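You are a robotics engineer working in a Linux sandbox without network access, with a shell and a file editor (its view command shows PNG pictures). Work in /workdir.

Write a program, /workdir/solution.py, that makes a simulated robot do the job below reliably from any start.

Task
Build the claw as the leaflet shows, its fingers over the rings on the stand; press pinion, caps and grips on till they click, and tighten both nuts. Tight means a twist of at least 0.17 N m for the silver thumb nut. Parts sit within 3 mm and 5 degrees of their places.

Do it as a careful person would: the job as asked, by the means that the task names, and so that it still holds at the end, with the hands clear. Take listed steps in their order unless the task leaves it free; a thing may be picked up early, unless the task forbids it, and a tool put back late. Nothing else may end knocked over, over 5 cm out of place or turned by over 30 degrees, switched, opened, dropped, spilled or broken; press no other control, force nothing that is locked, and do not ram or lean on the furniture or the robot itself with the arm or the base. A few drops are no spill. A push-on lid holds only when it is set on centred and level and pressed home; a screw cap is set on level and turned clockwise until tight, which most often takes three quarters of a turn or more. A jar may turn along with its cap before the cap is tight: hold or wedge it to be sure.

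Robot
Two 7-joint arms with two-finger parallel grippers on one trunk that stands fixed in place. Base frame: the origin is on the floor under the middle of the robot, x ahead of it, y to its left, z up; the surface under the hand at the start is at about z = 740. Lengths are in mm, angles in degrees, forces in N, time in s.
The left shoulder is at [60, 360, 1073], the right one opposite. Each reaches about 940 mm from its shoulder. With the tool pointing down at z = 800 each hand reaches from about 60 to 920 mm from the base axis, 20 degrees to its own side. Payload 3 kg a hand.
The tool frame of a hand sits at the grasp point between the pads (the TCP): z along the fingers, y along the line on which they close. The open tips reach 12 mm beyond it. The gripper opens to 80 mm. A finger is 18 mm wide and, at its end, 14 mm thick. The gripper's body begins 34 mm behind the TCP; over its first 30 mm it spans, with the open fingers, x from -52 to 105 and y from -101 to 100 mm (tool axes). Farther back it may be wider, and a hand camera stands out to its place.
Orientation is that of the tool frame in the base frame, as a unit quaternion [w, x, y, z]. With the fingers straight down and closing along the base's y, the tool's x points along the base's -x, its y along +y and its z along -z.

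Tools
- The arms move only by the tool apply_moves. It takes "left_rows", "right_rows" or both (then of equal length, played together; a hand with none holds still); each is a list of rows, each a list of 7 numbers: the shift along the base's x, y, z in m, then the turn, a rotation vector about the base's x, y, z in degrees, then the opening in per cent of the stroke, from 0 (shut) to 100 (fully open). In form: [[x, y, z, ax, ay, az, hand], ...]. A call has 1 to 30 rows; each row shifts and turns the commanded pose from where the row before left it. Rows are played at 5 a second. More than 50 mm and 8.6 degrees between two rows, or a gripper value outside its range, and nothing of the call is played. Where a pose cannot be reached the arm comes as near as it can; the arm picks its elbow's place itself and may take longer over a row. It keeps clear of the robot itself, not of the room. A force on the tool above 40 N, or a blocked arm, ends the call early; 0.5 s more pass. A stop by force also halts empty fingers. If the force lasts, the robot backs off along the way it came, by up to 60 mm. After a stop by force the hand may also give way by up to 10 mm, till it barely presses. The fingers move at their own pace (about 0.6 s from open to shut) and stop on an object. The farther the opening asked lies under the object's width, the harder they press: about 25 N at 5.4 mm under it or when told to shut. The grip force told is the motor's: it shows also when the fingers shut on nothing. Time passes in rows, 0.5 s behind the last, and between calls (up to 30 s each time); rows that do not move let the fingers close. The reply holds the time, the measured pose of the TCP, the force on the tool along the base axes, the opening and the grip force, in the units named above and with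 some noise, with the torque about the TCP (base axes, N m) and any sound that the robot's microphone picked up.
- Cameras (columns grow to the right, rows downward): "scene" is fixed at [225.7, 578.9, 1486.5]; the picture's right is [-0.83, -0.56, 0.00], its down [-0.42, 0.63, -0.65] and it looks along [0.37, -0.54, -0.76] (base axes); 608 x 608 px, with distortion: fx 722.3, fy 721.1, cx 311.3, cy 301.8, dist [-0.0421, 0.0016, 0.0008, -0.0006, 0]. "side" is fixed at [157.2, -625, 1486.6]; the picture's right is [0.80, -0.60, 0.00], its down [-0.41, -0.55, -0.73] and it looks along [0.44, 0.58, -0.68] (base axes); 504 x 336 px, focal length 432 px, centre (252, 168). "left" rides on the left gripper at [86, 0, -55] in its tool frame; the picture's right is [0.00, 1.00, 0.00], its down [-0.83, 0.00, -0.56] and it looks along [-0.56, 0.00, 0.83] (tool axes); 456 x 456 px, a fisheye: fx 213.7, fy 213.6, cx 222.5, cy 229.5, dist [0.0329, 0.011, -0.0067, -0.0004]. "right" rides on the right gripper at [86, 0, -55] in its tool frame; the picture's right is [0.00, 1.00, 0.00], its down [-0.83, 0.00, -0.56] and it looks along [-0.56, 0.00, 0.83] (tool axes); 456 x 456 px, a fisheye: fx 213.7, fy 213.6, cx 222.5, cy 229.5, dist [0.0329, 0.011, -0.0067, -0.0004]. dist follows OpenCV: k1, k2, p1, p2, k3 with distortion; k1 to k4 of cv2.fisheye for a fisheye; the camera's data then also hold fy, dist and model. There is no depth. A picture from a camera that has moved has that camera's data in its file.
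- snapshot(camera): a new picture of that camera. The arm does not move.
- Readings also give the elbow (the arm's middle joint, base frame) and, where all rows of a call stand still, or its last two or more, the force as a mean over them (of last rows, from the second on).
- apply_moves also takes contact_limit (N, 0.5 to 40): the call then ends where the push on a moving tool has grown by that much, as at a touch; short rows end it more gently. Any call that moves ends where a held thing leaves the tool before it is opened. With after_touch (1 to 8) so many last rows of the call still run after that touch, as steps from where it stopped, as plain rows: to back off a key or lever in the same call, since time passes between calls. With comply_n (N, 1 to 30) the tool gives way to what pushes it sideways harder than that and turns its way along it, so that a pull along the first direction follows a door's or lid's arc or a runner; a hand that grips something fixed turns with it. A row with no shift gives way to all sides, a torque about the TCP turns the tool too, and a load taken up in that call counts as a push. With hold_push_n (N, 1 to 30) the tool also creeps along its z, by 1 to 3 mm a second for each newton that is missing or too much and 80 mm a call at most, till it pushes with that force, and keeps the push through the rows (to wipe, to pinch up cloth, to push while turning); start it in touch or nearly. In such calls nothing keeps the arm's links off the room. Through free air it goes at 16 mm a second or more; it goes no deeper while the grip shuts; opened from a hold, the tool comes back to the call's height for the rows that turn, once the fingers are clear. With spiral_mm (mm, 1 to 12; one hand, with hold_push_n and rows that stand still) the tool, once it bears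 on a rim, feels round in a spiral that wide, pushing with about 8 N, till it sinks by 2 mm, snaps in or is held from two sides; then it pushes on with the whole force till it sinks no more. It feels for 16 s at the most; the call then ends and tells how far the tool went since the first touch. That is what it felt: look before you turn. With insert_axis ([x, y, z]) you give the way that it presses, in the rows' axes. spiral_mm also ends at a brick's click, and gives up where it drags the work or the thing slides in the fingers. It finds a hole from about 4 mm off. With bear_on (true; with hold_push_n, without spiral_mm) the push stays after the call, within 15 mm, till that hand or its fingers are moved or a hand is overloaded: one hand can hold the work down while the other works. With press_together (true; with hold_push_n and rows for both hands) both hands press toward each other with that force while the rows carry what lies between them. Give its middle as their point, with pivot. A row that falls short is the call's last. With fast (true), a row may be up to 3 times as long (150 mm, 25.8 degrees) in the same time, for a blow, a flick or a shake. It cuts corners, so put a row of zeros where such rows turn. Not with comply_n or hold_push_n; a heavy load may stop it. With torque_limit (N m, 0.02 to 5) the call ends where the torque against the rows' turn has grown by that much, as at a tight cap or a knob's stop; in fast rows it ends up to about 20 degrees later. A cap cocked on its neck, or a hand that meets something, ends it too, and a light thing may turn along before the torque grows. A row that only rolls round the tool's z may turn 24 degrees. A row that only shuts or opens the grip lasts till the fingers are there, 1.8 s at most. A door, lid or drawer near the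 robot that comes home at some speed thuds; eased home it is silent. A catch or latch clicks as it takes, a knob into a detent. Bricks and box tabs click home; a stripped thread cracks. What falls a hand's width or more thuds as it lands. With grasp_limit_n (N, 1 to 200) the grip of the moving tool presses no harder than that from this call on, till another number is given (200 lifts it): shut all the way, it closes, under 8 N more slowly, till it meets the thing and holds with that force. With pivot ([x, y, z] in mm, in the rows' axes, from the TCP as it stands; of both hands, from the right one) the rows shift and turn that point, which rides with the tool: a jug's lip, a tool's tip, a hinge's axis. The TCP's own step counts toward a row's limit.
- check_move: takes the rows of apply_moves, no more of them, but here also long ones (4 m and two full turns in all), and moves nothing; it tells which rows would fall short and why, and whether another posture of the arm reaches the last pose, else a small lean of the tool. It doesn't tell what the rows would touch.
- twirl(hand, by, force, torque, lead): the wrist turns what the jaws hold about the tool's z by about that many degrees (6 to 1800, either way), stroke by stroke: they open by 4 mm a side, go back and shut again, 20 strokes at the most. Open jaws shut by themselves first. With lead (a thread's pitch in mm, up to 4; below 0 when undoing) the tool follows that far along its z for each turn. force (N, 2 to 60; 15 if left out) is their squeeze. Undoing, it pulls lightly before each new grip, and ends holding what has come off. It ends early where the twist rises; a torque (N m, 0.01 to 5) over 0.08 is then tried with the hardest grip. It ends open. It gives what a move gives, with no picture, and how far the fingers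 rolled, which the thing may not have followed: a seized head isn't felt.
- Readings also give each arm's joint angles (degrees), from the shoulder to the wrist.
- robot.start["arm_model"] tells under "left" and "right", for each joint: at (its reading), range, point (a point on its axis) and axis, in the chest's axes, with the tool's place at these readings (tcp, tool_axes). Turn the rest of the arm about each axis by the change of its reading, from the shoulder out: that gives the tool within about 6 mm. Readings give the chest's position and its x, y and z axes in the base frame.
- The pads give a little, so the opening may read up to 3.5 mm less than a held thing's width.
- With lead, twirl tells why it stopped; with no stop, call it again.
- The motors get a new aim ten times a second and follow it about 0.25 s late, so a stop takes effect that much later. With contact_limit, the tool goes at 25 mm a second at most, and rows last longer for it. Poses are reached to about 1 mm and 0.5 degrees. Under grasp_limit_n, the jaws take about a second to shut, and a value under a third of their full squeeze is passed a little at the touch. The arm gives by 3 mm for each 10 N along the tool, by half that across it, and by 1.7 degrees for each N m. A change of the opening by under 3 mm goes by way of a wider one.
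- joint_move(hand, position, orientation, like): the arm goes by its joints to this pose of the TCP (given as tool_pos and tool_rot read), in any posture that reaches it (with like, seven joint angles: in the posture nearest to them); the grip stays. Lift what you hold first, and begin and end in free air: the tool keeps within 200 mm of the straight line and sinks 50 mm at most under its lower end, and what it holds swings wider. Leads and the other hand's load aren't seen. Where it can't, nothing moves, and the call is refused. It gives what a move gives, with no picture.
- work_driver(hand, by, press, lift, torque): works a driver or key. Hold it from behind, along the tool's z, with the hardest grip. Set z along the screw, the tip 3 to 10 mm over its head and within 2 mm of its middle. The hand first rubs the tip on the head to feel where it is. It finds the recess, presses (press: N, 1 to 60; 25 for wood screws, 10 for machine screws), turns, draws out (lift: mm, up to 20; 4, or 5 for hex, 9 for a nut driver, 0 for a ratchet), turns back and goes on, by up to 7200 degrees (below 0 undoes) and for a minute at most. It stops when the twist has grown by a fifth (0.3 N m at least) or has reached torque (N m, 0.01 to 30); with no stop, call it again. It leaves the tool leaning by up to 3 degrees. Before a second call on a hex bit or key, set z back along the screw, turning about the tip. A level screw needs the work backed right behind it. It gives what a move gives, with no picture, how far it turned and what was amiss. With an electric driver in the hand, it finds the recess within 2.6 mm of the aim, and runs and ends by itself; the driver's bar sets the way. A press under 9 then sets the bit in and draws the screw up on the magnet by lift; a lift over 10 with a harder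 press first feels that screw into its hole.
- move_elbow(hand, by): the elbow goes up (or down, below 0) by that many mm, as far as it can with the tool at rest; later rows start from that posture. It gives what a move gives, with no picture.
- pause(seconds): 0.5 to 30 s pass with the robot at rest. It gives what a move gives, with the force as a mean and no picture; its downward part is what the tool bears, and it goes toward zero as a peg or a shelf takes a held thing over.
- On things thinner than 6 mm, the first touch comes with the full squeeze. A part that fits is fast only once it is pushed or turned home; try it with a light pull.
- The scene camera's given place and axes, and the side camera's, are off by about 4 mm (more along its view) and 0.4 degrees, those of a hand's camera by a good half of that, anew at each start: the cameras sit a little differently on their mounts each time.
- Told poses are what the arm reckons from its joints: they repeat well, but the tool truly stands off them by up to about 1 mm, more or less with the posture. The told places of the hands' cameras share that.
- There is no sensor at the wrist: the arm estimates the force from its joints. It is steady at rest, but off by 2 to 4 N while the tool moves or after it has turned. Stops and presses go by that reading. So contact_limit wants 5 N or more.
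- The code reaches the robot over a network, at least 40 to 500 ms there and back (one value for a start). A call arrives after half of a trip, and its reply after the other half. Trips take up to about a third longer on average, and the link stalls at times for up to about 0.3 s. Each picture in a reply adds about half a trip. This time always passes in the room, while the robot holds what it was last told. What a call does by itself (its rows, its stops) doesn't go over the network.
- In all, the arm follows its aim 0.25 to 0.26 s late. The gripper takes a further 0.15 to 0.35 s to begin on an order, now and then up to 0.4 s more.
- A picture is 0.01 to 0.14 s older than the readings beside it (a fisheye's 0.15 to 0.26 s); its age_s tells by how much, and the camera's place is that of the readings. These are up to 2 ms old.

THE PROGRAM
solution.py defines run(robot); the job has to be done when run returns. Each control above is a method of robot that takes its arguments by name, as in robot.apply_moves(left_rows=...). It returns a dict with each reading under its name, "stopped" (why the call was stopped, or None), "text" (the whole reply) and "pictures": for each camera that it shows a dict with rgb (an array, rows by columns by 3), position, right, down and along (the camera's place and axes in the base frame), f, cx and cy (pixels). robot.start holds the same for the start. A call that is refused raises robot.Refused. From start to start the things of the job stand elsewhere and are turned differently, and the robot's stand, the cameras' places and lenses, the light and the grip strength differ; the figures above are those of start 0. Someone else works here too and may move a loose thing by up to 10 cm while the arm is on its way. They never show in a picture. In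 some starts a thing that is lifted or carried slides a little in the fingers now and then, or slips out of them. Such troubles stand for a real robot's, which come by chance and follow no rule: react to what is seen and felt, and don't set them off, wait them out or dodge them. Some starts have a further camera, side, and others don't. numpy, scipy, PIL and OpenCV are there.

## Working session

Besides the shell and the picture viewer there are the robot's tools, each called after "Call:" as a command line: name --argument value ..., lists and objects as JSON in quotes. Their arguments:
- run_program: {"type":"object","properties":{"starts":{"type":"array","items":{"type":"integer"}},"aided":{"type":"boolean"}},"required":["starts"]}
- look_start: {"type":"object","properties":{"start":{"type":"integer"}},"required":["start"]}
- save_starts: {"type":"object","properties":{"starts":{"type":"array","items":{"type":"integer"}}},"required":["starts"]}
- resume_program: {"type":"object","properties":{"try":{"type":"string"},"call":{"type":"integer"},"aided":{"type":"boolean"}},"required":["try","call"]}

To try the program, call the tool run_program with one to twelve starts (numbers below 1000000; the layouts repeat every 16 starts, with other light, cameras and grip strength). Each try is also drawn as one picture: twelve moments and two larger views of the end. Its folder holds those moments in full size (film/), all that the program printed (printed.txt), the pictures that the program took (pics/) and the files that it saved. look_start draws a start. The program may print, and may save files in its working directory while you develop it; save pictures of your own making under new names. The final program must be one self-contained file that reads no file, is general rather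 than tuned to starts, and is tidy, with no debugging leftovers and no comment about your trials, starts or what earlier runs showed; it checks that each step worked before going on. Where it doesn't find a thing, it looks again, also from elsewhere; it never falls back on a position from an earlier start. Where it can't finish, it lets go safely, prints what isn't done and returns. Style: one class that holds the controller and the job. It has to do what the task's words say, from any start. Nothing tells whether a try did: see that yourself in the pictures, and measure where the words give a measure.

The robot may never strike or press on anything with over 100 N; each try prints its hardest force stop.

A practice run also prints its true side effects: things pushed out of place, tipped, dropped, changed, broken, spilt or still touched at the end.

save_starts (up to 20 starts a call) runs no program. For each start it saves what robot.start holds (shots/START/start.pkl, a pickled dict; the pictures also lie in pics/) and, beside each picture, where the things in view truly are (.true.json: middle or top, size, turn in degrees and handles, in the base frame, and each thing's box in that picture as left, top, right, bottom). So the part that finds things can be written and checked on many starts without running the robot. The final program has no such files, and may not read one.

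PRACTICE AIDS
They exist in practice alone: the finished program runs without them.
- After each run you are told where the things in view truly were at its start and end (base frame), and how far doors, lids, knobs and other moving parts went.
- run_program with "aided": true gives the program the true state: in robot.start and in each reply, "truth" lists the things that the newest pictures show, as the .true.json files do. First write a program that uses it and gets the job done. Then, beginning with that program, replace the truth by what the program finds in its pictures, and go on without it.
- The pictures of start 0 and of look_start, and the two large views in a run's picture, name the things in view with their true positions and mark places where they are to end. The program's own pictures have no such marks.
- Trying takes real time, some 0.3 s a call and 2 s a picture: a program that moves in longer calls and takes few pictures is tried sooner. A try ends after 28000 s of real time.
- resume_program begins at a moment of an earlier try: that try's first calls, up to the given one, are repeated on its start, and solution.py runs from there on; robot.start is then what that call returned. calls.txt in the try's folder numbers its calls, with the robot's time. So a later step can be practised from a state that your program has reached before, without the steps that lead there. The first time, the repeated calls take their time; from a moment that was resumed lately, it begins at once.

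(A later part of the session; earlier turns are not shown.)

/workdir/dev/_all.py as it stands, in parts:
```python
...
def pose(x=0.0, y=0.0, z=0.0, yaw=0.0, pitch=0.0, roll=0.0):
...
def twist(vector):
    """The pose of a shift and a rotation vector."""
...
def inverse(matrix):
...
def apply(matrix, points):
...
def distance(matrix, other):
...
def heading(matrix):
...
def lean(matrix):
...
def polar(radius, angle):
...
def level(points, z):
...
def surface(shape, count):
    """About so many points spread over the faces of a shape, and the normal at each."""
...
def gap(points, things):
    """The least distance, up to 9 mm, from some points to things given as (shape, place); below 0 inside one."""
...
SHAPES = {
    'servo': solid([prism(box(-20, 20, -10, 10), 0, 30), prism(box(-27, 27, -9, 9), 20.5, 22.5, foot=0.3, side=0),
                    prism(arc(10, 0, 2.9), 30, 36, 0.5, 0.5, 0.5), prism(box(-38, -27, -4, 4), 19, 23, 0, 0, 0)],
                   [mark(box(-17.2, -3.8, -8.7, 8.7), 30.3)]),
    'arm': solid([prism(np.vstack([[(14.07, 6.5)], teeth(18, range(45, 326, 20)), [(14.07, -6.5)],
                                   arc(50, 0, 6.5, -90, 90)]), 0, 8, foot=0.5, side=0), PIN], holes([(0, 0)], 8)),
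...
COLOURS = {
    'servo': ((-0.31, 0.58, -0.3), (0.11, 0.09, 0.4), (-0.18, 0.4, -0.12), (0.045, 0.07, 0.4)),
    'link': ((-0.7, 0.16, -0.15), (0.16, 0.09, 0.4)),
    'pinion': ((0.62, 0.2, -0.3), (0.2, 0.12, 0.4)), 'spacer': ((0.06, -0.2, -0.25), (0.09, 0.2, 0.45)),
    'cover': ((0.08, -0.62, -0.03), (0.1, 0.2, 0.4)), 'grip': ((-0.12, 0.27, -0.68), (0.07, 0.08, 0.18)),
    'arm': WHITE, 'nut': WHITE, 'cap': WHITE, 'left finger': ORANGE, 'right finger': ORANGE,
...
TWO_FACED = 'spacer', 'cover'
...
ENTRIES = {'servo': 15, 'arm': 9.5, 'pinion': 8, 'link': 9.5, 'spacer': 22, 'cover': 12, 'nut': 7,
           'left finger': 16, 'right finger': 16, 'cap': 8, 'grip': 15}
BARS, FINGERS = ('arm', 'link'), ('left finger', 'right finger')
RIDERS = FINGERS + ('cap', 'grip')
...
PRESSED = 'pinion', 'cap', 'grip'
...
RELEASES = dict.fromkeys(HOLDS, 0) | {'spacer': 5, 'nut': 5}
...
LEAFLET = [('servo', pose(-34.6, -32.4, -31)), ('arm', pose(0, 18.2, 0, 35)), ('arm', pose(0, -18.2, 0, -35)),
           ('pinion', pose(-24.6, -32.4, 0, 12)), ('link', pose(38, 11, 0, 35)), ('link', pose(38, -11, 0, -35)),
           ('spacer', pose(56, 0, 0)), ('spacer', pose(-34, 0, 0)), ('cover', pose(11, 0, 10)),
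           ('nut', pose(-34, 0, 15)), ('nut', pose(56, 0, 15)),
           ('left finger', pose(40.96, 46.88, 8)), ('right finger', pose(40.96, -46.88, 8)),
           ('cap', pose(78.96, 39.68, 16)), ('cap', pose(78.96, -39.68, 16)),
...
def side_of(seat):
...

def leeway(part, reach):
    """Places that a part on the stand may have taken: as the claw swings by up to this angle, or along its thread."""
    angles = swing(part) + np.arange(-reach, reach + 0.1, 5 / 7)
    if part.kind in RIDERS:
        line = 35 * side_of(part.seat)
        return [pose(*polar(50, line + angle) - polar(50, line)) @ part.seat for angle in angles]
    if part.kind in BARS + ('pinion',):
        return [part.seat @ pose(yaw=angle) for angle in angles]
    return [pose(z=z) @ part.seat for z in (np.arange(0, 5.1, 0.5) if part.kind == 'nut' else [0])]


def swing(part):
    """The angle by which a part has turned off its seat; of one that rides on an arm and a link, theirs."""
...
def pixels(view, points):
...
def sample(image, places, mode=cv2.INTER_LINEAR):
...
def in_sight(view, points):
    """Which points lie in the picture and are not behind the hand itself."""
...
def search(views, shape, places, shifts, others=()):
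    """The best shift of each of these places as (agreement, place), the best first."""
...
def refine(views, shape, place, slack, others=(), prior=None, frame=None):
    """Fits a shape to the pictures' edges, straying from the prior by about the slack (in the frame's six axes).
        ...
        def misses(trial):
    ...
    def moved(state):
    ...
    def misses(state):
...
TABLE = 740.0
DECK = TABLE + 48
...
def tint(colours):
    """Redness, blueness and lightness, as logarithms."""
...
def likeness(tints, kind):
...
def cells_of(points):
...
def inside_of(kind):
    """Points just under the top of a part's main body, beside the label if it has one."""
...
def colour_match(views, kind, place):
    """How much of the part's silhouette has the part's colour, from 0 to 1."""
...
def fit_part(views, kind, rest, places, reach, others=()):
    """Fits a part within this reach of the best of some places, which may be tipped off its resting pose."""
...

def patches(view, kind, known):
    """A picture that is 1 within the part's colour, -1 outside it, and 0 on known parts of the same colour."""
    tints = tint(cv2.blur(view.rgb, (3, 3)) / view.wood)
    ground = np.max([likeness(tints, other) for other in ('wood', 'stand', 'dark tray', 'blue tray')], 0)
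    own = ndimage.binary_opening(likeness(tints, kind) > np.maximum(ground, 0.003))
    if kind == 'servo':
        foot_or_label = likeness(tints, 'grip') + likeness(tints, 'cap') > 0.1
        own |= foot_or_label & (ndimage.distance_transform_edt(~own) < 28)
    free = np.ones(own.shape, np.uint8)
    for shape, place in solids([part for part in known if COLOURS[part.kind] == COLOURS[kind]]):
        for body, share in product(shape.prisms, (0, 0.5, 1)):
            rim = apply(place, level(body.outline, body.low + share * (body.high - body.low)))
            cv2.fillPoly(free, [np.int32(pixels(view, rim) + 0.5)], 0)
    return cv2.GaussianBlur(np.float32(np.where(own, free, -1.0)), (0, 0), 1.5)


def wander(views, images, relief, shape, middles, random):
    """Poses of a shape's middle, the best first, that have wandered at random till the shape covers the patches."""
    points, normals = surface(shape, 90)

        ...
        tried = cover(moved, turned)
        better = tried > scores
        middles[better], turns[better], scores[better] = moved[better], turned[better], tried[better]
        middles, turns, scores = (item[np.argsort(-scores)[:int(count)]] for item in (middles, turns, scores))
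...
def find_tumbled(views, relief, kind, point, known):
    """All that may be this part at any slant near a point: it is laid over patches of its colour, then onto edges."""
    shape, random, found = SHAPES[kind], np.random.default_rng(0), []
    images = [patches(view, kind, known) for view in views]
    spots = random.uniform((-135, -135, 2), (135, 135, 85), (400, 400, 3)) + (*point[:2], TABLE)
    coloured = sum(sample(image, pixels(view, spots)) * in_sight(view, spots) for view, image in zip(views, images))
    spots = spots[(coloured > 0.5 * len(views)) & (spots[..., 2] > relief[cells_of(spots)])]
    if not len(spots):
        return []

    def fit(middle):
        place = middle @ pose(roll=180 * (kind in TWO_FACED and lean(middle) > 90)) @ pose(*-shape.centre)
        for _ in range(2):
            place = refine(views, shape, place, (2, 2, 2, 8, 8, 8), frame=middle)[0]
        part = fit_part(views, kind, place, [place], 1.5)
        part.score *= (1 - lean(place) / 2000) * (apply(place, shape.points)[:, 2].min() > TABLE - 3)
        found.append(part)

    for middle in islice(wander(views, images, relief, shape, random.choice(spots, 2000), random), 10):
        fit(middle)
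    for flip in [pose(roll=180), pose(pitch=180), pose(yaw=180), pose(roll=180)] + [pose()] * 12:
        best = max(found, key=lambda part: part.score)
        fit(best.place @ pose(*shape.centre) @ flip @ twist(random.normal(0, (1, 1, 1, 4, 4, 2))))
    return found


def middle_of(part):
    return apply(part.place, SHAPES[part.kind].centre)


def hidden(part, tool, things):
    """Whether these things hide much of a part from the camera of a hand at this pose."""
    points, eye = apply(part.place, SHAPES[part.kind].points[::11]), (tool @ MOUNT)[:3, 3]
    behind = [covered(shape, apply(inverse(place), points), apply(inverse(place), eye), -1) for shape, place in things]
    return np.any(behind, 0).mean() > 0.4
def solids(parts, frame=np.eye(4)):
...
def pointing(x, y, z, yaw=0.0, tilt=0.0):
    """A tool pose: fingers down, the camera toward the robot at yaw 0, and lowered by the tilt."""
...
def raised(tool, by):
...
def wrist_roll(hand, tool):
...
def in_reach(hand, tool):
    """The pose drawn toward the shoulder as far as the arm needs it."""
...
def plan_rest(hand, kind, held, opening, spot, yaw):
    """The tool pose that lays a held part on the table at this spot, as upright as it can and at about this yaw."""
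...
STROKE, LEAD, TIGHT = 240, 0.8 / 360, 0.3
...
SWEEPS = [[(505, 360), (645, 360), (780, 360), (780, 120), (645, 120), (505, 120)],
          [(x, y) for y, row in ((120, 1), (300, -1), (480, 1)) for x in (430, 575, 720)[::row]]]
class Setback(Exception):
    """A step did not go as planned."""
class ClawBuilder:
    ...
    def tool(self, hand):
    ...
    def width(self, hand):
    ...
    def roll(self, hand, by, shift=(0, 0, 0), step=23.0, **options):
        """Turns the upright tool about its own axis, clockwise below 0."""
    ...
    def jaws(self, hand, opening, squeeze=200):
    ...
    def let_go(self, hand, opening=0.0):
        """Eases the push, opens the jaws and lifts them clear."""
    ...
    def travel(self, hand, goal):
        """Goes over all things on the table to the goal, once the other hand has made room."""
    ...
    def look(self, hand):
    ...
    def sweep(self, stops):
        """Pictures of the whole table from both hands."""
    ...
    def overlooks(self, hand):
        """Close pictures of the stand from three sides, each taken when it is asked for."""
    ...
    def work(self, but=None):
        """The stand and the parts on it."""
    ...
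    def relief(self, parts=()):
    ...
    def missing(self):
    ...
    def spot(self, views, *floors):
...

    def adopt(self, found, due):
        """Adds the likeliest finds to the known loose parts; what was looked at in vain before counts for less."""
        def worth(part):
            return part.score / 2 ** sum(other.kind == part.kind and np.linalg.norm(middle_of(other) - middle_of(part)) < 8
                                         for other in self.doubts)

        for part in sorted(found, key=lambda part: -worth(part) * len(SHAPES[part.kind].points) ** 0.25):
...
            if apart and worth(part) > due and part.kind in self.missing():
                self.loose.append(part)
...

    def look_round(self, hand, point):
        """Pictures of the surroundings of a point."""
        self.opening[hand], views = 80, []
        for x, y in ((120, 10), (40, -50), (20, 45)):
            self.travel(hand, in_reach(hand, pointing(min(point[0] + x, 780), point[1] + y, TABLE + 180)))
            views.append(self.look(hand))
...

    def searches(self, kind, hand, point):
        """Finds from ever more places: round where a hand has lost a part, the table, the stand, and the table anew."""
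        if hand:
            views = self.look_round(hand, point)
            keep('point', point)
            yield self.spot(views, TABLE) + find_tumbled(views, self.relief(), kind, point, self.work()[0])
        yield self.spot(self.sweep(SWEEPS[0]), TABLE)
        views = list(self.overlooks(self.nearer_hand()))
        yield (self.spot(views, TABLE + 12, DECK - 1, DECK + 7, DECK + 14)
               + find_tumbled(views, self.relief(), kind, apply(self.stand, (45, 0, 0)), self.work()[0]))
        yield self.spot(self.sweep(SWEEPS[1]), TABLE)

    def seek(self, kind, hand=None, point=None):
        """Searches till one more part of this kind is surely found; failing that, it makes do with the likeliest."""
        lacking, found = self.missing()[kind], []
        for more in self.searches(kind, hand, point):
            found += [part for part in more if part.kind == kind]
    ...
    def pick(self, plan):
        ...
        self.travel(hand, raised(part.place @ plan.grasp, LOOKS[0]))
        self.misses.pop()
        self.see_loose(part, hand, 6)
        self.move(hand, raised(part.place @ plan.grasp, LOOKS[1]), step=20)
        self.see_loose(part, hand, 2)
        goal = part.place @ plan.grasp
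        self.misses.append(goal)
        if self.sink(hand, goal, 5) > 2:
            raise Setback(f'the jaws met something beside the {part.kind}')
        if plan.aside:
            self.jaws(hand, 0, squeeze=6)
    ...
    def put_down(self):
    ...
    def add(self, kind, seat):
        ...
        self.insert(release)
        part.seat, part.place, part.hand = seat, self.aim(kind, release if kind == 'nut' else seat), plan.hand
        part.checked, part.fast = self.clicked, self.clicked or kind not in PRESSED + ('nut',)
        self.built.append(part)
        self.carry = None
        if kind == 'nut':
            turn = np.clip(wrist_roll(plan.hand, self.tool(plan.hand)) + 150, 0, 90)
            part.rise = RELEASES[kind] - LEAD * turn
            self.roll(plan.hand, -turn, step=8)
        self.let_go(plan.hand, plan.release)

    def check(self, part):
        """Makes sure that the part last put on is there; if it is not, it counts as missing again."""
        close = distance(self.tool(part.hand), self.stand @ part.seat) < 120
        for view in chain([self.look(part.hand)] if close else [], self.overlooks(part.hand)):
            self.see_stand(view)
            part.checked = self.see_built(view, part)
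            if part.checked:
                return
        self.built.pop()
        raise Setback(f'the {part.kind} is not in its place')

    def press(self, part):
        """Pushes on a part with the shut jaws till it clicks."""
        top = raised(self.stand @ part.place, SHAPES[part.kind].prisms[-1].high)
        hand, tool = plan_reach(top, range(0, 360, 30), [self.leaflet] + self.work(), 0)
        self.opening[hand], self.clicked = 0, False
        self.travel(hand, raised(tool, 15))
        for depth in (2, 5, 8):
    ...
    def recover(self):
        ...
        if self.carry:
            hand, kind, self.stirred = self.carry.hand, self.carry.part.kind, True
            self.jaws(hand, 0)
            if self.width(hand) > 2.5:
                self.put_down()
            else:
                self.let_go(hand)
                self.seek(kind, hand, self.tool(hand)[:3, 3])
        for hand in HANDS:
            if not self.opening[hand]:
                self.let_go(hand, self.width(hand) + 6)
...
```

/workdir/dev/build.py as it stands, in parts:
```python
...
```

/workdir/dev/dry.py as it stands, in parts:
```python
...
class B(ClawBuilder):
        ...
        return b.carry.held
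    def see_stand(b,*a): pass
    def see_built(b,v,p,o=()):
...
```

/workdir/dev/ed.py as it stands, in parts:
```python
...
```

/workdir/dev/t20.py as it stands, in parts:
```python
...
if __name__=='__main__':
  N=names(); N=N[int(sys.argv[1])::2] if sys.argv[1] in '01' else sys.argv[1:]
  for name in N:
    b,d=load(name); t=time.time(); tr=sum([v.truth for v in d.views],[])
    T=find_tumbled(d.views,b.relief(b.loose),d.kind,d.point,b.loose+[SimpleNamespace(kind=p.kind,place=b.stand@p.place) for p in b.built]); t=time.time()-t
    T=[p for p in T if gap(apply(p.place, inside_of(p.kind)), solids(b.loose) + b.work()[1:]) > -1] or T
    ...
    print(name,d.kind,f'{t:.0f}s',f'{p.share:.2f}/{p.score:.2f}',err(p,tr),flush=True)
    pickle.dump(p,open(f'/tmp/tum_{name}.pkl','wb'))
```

View /workdir/v/a.png

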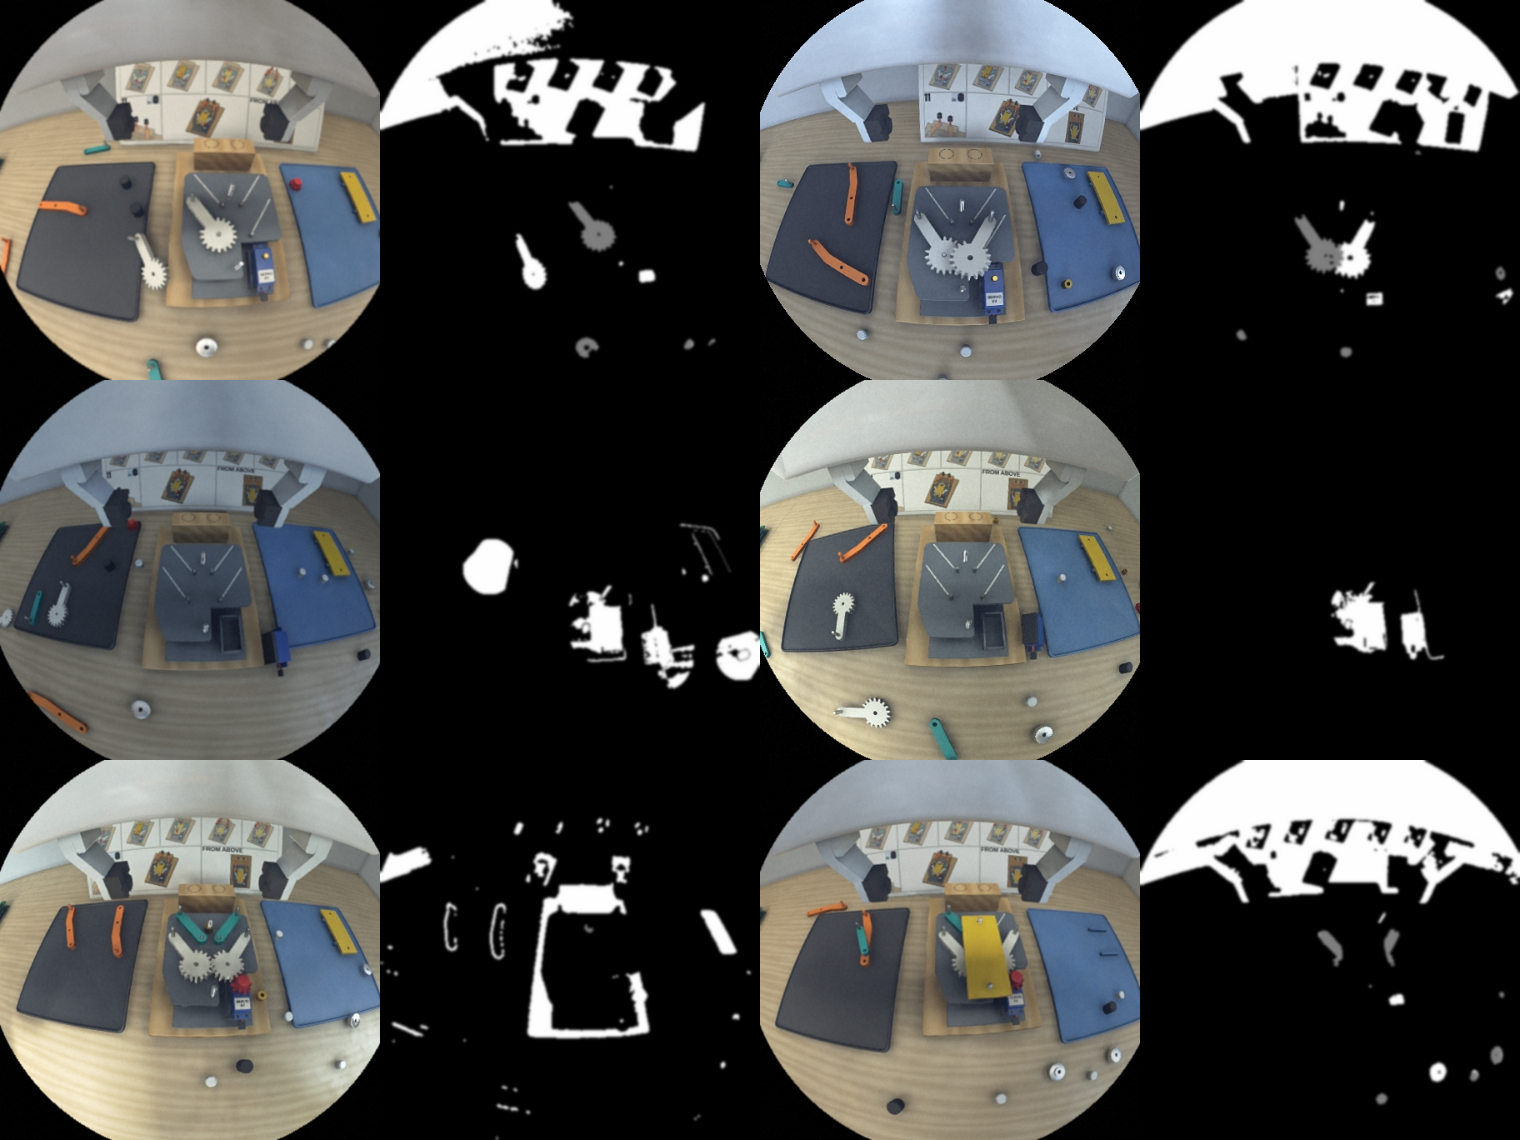

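```bash
cd /workdir/dev && cat > /tmp/e.py <<'E'
from ed import *
redef(D,'patches','''
def patches(view, kind, known):
    """A picture that is 1 in patches of the part's colour, -1 outside them, and 0 on known parts of that colour."""
    tints = tint(cv2.blur(view.rgb, (3, 3)) / view.wood)
    rivals = [likeness(tints, other) for other in COLOURS if COLOURS[other] != COLOURS[kind]]
    own = ndimage.binary_opening(likeness(tints, kind) > np.max(rivals, 0).clip(0.003))
    labels, _ = ndimage.label(ndimage.binary_closing(own, iterations=2))
    own = (np.bincount(labels.ravel()) < 4 * np.ptp(SHAPES[kind].points, axis=0).max() ** 2)[labels] & (labels > 0)
    image = np.float32(own)
    if kind == 'servo':
        foot_or_label = likeness(tints, 'grip') + likeness(tints, 'dark tray') + likeness(tints, 'cap') > 0.2
        own = own | foot_or_label & (ndimage.distance_transform_edt(~own) < 25)
        image = np.maximum(image, np.float32(0.4 * own))
    for shape, place in solids([part for part in known if COLOURS[part.kind] == COLOURS[kind]]):
        for body, share in product(shape.prisms, (0, 0.5, 1)):
            rim = apply(place, level(body.outline, body.low + share * (body.high - body.low)))
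            cv2.fillPoly(image, [np.int32(pixels(view, rim) + 0.5)], 0)
    return cv2.GaussianBlur(image - ~own, (0, 0), 1.5)
''')
sub(D,"        better = tried > scores\n","        better = (tried > scores) & (moved[:, 2] < DECK + 40)\n")
sub(D,"(1 - lean(place) / 2000) * (apply(place, shape.points)[:, 2].min() > TABLE - 3)","""(1 - lean(place) / 2000) * (points[:, 2].min() > TABLE - 3)
        part.score *= min(1.5 * np.mean([in_sight(view, points) for view in views]), 1)""")
sub(D,"        part = fit_part(views, kind, place, [place], 1.5)\n","        part, points = fit_part(views, kind, place, [place], 1.5), apply(place, shape.points)\n")
E
PYTHONPATH=. python /tmp/e.py; ./two.sh t20.py | sed 's/^16_//' | sort -k2,2 | paste - - 
```

```text
32_063 arm 31s 0.57/0.45 1mm L26/28	32_111 arm 31s 0.31/0.24 5mm L31/34
33_078 arm 23s 0.70/0.55 1mm L0/0	42_339 arm 29s 0.19/0.14 34mm L51/0
54_101 arm 27s 0.25/0.17 13mm L117/0	62_073 arm 27s 0.70/0.55 1mm L1/0
62_115 arm 25s 0.37/0.26 15mm L153/14	44_392 cap 20s 0.39/0.30 201mm L30/90
50_646 cap 19s 0.63/0.50 78mm L2/0	62_448 cap 20s 0.76/0.60 1mm L28/28
62_729 cap 27s 0.45/0.34 127mm L53/0	44_190 cover 25s 0.80/0.63 1mm L1/0
62_326 cover 28s 0.79/0.63 1mm L10/10	63_227 cover 26s 0.83/0.67 1mm L4/4
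32_432 left finger 29s 0.80/0.64 2mm L13/0	33_347 left finger 26s 0.71/0.49 17mm L87/90
44_269 left finger 30s 0.85/0.67 1mm L1/0	52_292 left finger 24s 0.63/0.49 1mm L1/0
62_384 left finger 30s 0.61/0.48 1mm L0/0	63_395 left finger 35s 0.75/0.59 1mm L2/0
32_197 link 27s 0.46/0.00 13mm L116/0	32_242 link 23s 0.70/0.55 4mm L21/0
52_142 link 17s 0.38/0.23 10mm L104/0	54_153 link 22s 0.76/0.60 1mm L2/0
33_256 nut 25s 0.79/0.61 1mm L2/0	33_293 nut 24s 0.68/0.52 445mm L1/0
54_411 nut 18s 0.51/0.00 3mm L31/180	63_264 nut 27s 0.66/0.48 190mm L179/0
63_304 nut 20s 0.45/0.34 3mm L28/0	33_116 pinion 33s 0.33/0.24 4mm L19/0
32_474 right finger 24s 0.76/0.60 1mm L32/32	44_317 right finger 26s 0.75/0.60 0mm L2/0
50_573 right finger 23s 0.79/0.62 1mm L0/0	52_559 right finger 27s 0.30/0.21 8mm L116/0
42_080 servo 28s 0.33/0.25 13mm L156/113	54_044 servo 19s 0.42/0.30 9mm L168/0
57_045 servo 24s 0.58/0.36 0mm L140/138	32_306 spacer 20s 0.40/0.31 2mm L68/90
33_187 spacer 19s 0.42/0.32 7mm L84/0	50_179 spacer none
62_255 spacer 27s 0.41/0.31 119mm L90/0	63_173 spacer 27s 0.40/0.30 2mm L90/0
```

```bash
cd /workdir/dev && cat > /tmp/e.py <<'E'
from ed import *
s=open(D).read(); i=s.index('    def fit(middle):'); j=s.index('def middle_of(')
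open(D,'w').write(s[:i]+'''    def fit(middle):
        place = middle @ pose(roll=180 * (kind in TWO_FACED and lean(middle) > 90)) @ pose(*-shape.centre)
        place = search(views, shape, [place], np.mgrid[-3:4, -3:4, -6:7].reshape(3, -1).T)[0][1]
        place = refine(views, shape, place, (2, 2, 2, 8, 8, 8), frame=middle)[0]
        part, points = fit_part(views, kind, place, [place], 1), apply(place, shape.points)
        part.score *= (1 - lean(place) / 2000) * (1 if points[:, 2].min() > TABLE - 3 else 0.5)
        part.score *= min(1.5 * np.mean([in_sight(view, points) for view in views]), 1)
        return part

    def refit(part, change):
        return fit(part.place @ pose(*shape.centre) @ change)

    found = [fit(middle) for middle in islice(wander(views, images, relief, shape, random.choice(spots, 2000), random), 10)]
    found += [refit(part, pose(roll=roll)) for part in found[:1] + best_of(found, 2) for roll in range(30, 360, 30)]
    for _ in range(20):
        found.append(refit(*best_of(found, 1), twist(random.normal(0, (1, 1, 1, 8, 8, 5)))))
    return found


def best_of(parts, count):
    return sorted(parts, key=lambda part: -part.score)[:count]


'''+s[j:])
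sub(D,"shape, random, found = SHAPES[kind], np.random.default_rng(0), []","shape, random = SHAPES[kind], np.random.default_rng(0)")
E
PYTHONPATH=. python /tmp/e.py; sed -i 's/N=names(); N=N/N=[n for n in names() if load(n)[1].kind not in ("cover","left finger")]; N=N/' t20.py;  ./two.sh t20.py | sed 's/^16_//' | sort -k2,2 | paste - - 
```

```text
32_063 arm 48s 0.57/0.45 1mm L26/28	32_111 arm 46s 0.60/0.47 1mm L32/34
33_078 arm 46s 0.71/0.56 1mm L1/0	42_339 arm 35s 0.18/0.14 30mm L53/0
54_101 arm 38s 0.67/0.53 1mm L1/0	62_073 arm 30s 0.70/0.55 1mm L1/0
62_115 arm 31s 0.72/0.56 0mm L15/14	44_392 cap 25s 0.44/0.33 201mm L50/90
50_646 cap 25s 0.63/0.50 78mm L2/0	62_448 cap 23s 0.77/0.60 0mm L28/28
62_729 cap 22s 0.56/0.42 129mm L48/0	32_197 link 31s 0.83/0.65 0mm L1/0
32_242 link 40s 0.72/0.57 1mm L1/0	52_142 link 30s 0.69/0.47 1mm L4/0
54_153 link 30s 0.69/0.54 1mm L1/0	33_256 nut 25s 0.79/0.61 1mm L1/0
33_293 nut 26s 0.68/0.53 445mm L1/0	54_411 nut 20s 0.56/0.44 3mm L28/180
63_264 nut 18s 0.75/0.59 190mm L1/0	63_304 nut 19s 0.75/0.59 1mm L4/0
33_116 pinion 46s 0.33/0.24 4mm L16/0	32_474 right finger 51s 0.76/0.60 1mm L32/32
44_317 right finger 38s 0.76/0.60 0mm L1/0	50_573 right finger 35s 0.79/0.62 1mm L0/0
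52_559 right finger 45s 0.78/0.61 2mm L1/0	42_080 servo 37s 0.29/0.21 15mm L114/113
54_044 servo 41s 0.56/0.43 1mm L1/0	57_045 servo 29s 0.59/0.38 11mm L140/138
32_306 spacer 34s 0.45/0.34 3mm L91/90	33_187 spacer 23s 0.82/0.63 1mm L3/0
50_179 spacer none	62_255 spacer 19s 0.45/0.34 119mm L89/0
63_173 spacer 17s 0.68/0.54 2mm L7/0	
```

```bash
cd /workdir/dev && cat > t22.py <<'E'
from t20 import *
ims=[]
for name in ('16_42_080','16_57_045','16_33_347','16_54_411'):
    b,d=load(name); p=pickle.load(open(f'/tmp/tum_{name}.pkl','rb'))
    ims+=[show(v,solids([p]),size=330,pad=16,gain=1.5) for v in d.views]
    v=copy.copy(d.views[1]); v.rgb=np.dstack([127+127*patches(v,d.kind,[])]*3); ims.append(show(v,solids([p]),size=330,pad=16))
tiles(ims[:12],4)
E
python t22.py
```

```text
(no output)
```

View /workdir/v/a.png

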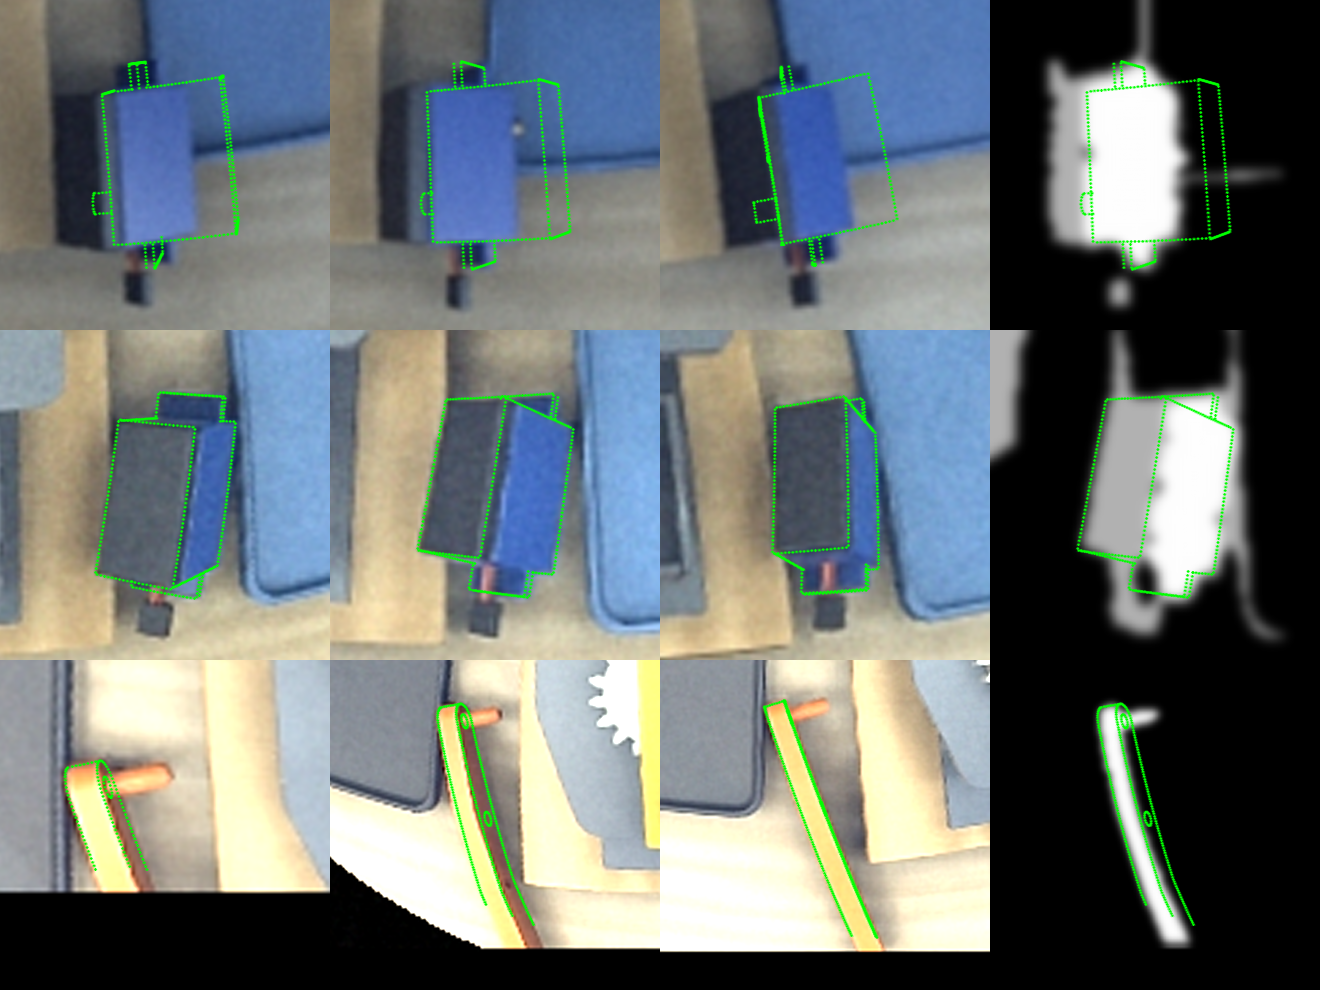

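```bash
cd /workdir/dev && cat > /tmp/e.py <<'E'
from ed import *
sub(D,"""        part.score *= (1 - lean(place) / 2000) * (1 if points[:, 2].min() > TABLE - 3 else 0.5)
        part.score *= min(1.5 * np.mean([in_sight(view, points) for view in views]), 1)
        return part
""","""        likely = (0.8 - lean(place) / 2500) * (1 if points[:, 2].min() > TABLE - 3 else 0.5)
        part.score = part.share * likely * min(1.4 * coloured(apply(place, core)[None]).mean(), 1) ** 2
        return part
""")
sub(D,"""    spots = random.uniform((-135, -135, 2), (135, 135, 85), (400, 400, 3)) + (*point[:2], TABLE)
    coloured = sum(sample(image, pixels(view, spots)) * in_sight(view, spots) for view, image in zip(views, images))
    spots = spots[(coloured > 0.5 * len(views)) & (spots[..., 2] > relief[cells_of(spots)])]
    if not len(spots):
        return []

""","""    faces, normals = surface(shape, 90)
    core = faces - 1.5 * normals

    def coloured(points):
        return np.mean([(sample(image, pixels(view, points)) > -0.1) & in_sight(view, points)
                        for view, image in zip(views, images)], 0)

""")
sub(D,"""    found = [fit(middle) for middle in islice(""","""    spots = random.uniform((-135, -135, 2), (135, 135, 85), (400, 400, 3)) + (*point[:2], TABLE)
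    spots = spots[(coloured(spots) > 0.6) & (spots[..., 2] > relief[cells_of(spots)])]
    if not len(spots):
        return []
    found = [fit(middle) for middle in islice(""")
sub(D,"solids([part for part in known if COLOURS[part.kind] == COLOURS[kind]]):","known:")
sub(D,"and 0 on known parts of that colour.","and 0 on the known things.")
sub(J,"""        for x, y in ((120, 10), (40, -50), (20, 45)):
            self.travel(hand, in_reach(hand, pointing(min(point[0] + x, 780), point[1] + y, TABLE + 180)))""",
"""        for x, y in ((100, 10), (20, -50), (-10, 45)):
            self.travel(hand, in_reach(hand, pointing(np.clip(point[0] + x, 350, 780), point[1] + y, TABLE + 180)))""")
redef(J,'searches','''
    def searches(self, kind, hand, point):
        """Finds from ever more places: round where a hand has lost a part, the table, the stand, and the table anew."""
        def tumbled(near):
            loose, built = ([part for part in parts if COLOURS[part.kind] == COLOURS[kind]] for parts in (self.loose, self.built))
            return find_tumbled(views, self.relief(self.loose), kind, near, solids(loose) + solids(built, self.stand))

        if hand:
            views = self.look_round(hand, point)
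            keep('point', point)
            yield self.spot(views, TABLE) + tumbled(point)
        yield self.spot(self.sweep(SWEEPS[0]), TABLE)
        views = list(self.overlooks(self.nearer_hand()))
        yield self.spot(views, TABLE + 12, DECK - 1, DECK + 7, DECK + 14) + tumbled(apply(self.stand, (45, 0, 0)))
        yield self.spot(self.sweep(SWEEPS[1]), TABLE)
''')
redef(J,'adopt','''
    def adopt(self, found, due):
        """Adds the likeliest finds to the known loose parts; what was looked at in vain before counts for less."""
        def worth(part):
            same = [other for other in self.doubts
                    if other.kind == part.kind and np.linalg.norm(middle_of(other) - middle_of(part)) < 8]
            return part.score * 0.75 ** sum(1 + (lean(part.place @ inverse(other.place)) < 20) for other in same)

        for part in sorted(found, key=lambda part: -worth(part) * len(SHAPES[part.kind].points) ** 0.25):
            apart = gap(apply(part.place, inside_of(part.kind)), solids(self.loose) + self.work()[1:]) > -1
            if apart and worth(part) > due and part.kind in self.missing():
                self.loose.append(part)
                note('  found', part.kind, middle_of(part).round(), part.share, part.score, 'lean', lean(part.place)) if self.built or part.score < 0.3 or lean(part.place) > 1 else 0
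''')
E
PYTHONPATH=. python /tmp/e.py; sed -i 's/d.point,b.loose+\[SimpleNamespace(kind=p.kind,place=b.stand@p.place) for p in b.built\])/d.point,solids([p for p in b.loose if COLOURS[p.kind]==COLOURS[d.kind]])+solids([p for p in b.built if COLOURS[p.kind]==COLOURS[d.kind]],b.stand))/; s/N=\[n for n in names() if load(n)\[1\].kind not in ("cover","left finger")\]; N=N/N=names(); N=N/' t20.py
cat >> t20.py <<'E'
    b.loose.append(p); q=b.plan(p); r=''
    if q.cost<1e9:
        b.carry=q; held=pose(0,q.aside,0)@inverse(q.grasp); g=plan_rest(q.hand,p.kind,held,q.width,b.free_spot(p.kind),0); r=round(lean(g@held))
    print(name,'   plan',dd(q),r,flush=True)
E
cat > t23.py <<'E'
# false alarms of see_built: the part that is next to be built, in views where it is not there
from t15 import *
import re,collections
R=collections.defaultdict(list)
for st in starts_of(15)[1:9]:
    b,vs,C,V=setup(15,st); log=open(f'/workdir/runs/015_start{st}/log.txt').read()
    stands={c['n']:c['thing'] for c in C if c.get('tag')=='stand'}
    for n,k in re.findall(r'\[(\d+) \d+s\] ===== (\d+)',log):
        n,k=int(n),int(k)
        if n not in stands or k==0: continue
        b.stand=stands[n]; b.built=[SimpleNamespace(kind=a,place=p,seat=p) for a,p in LEAFLET[:k]]; v=V(n)
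        for a,p in LEAFLET[k:k+2]:
            part=SimpleNamespace(kind=a,place=p,seat=p,fast=False); got=[]
            lib.keep=lambda t,x: got.append(x)
            if b.see_built(v,part): R[a].append((round(got[-1][2],2),round(colour_match([v],a,got[-1][1]),2)))
            else: R[a+' no'].append(got[0][2])
for k in sorted(R): print(k,len(R[k]),round(max(R[k]),2) if 'no' in k else np.array(R[k]).tolist())
E
export OMP_NUM_THREADS=1 OPENBLAS_NUM_THREADS=1; python t20.py 16_{42_080,57_045,54_044,32_474,32_111,62_448,32_306,54_153} & (sleep 2; python t23.py > /tmp/b.txt); wait; cat /tmp/b.txt
```

```text
16_42_080 servo 31s 0.57/0.43 13mm L113/113
16_42_080    plan 58r t83 o10/10 36
16_57_045 servo 29s 0.59/0.44 11mm L140/138
16_57_045    plan 85r t110 o10/10 62
16_54_044 servo 28s 0.56/0.45 1mm L1/0
16_54_044    plan 2r t1 o10/10 1
16_32_474 right finger 35s 0.76/0.60 1mm L32/32
16_32_474    plan 3l t32 o10/10 7
16_32_111 arm 30s 0.60/0.39 1mm L32/34
16_32_111    plan 26r t22 o10/10 0
16_62_448 cap 19s 0.77/0.60 0mm L28/28
16_62_448    plan 3l t28 o10/10 1
16_32_306 spacer 19s 0.45/0.35 2mm L87/90
16_32_306    plan inf 
16_54_153 link 25s 0.69/0.55 1mm L1/0
16_54_153    plan 3l t1 o10/10 1
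arm no 24 0.11
cap 7 [[0.28, 0.07], [0.31, 0.13], [0.32, 0.07], [0.38, 0.07], [0.33, 0.07], [0.3, 0.17], [0.31, 0.0]]
cap no 14 0.28
cover no 16 0.21
left finger no 15 0.18
link no 16 0.13
nut no 32 0.16
pinion no 16 0.19
right finger no 14 0.16
spacer no 32 0.22
```

```bash
cd /workdir/dev && cat > /tmp/e.py <<'E'
from ed import *
redef(B,'leeway','''
def leeway(part, reach):
    """Places that a part on the stand may have: as the claw swings by up to this angle, and higher till it is fast."""
    angles, places = swing(part) + np.arange(-reach, reach + 0.1, 5 / 7), [part.seat]
    if part.kind in RIDERS:
        line = 35 * side_of(part.seat)
        places = [pose(*polar(50, line + angle) - polar(50, line)) @ part.seat for angle in angles]
    elif part.kind in BARS + ('pinion',):
        places = [part.seat @ pose(yaw=angle) for angle in angles]
    return [pose(z=z) @ place for place in places for z in range(1 if part.fast else ENTRIES[part.kind] - 1)]
''')
sub(J,"""        part.seat, part.place, part.hand = seat, self.aim(kind, release if kind == 'nut' else seat), plan.hand
        part.checked, part.fast = self.clicked, self.clicked or kind not in PRESSED + ('nut',)
        self.built.append(part)
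        self.carry = None
        if kind == 'nut':
            turn = np.clip(wrist_roll(plan.hand, self.tool(plan.hand)) + 150, 0, 90)
            part.rise = RELEASES[kind] - LEAD * turn
            self.roll(plan.hand, -turn, step=8)
        self.let_go(plan.hand, plan.release)
""","""        self.count_in(seat, self.clicked)
        if kind == 'nut':
            turn = np.clip(wrist_roll(plan.hand, self.tool(plan.hand)) + 150, 0, 90)
            part.rise -= LEAD * turn
            self.roll(plan.hand, -turn, step=8)
        self.let_go(plan.hand, plan.release)

    def count_in(self, seat, clicked=False):
        \"\"\"Counts the carried part among those on the stand; unless it has clicked, that has yet to be checked.\"\"\"
        part, hand, self.carry = self.carry.part, self.carry.hand, None
        part.seat, part.hand, part.rise = seat, hand, RELEASES['nut'] * (part.kind == 'nut')
        part.place = self.aim(part.kind, raised(seat, part.rise))
        part.checked, part.fast = clicked, clicked or part.kind not in PRESSED + ('nut',)
        self.built.append(part)
""")
redef(J,'check','''
    def check(self, part):
        """Makes sure that the part last put on is there (a bare pin looks much like a cap); if not, it is sought."""
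        seat = self.stand @ part.seat
        close = [self.look(part.hand)] if distance(self.tool(part.hand), seat) < 120 else []
        for view in chain(close, self.overlooks(part.hand)):
            self.see_stand(view)
            if self.see_built(view, part):
                part.checked = part.kind != 'cap' or colour_match([view], 'cap', self.stand @ part.place) > 0.3
            if part.checked:
                return
        self.built.pop()
        self.stirred = True
        self.seek(part.kind, part.hand, seat[:3, 3])
        raise Setback(f'the {part.kind} is not in its place')
''')
sub(J,"""        top = raised(self.stand @ part.place, SHAPES[part.kind].prisms[-1].high)
""","""        part.place = raised(part.place, (part.seat - part.place)[2, 3])
        top = raised(self.stand @ part.place, SHAPES[part.kind].prisms[-1].high)
""")
sub(J,"self.travel(hand, raised(tool, 15))","self.travel(hand, raised(tool, 20))")
sub(J,"""            hand, kind, self.stirred = self.carry.hand, self.carry.part.kind, True
            self.jaws(hand, 0)
            if self.width(hand) > 2.5:
                self.put_down()
            else:
""","""            hand, kind, self.stirred = self.carry.hand, self.carry.part.kind, True
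            due, seat = LEAFLET[len(self.built)]
            self.jaws(hand, 0)
            if self.width(hand) > 2.5:
                self.put_down()
            elif kind == due and distance(self.tool(hand) @ self.carry.held, self.stand @ seat) < 80:
                self.count_in(seat)
            else:
""")
sub(J,"""        self.misses.pop()
        part.place = part.rest = pose(*(goal @ held)[:2, 3], TABLE, heading(goal @ held))
        part.moves, part.score = part.moves + 1, 1.0
        self.loose.append(part)
        self.let_go(hand, width + 10)
""","""        self.misses.pop()
        self.let_go(hand, width + 10)
        if lean(goal @ held) > 30:
            self.seek(part.kind, hand, goal[:3, 3])
            raise Setback(f'the {part.kind} was let go on its side')
        part.place = part.rest = pose(*(goal @ held)[:2, 3], TABLE, heading(goal @ held))
        part.moves, part.score = part.moves + 1, 1.0
        self.loose.append(part)
""")
E
PYTHONPATH=. python /tmp/e.py; sed -i 's/    def see_stand(b,\*a): pass/    def see_stand(b,*a): pass\n    def check(b,p): p.checked=b.see_built(b.look(p.hand),p)/' dry.py; python dry.py 1 2>&1 | tail -2 | cut -c1-600; cp -r ../src src_v4; python build.py x3
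```

```text
The claw is built.
1057.8000000000065 Counter() []
1965 lines
```

```bash
cd /workdir/dev && cat > /tmp/e.py <<'E'
from ed import *
sub(J,"if self.width(hand) > 2.5:","if self.width(hand) > min(self.carry.width - 3, 6):")
E
PYTHONPATH=. python /tmp/e.py; python build.py x3; df -h /workdir | tail -1; du -sh ../runs
```

```text
1965 lines
/dev/vda        252G  9.7G   72G  12% /
8.1G	../runs
```

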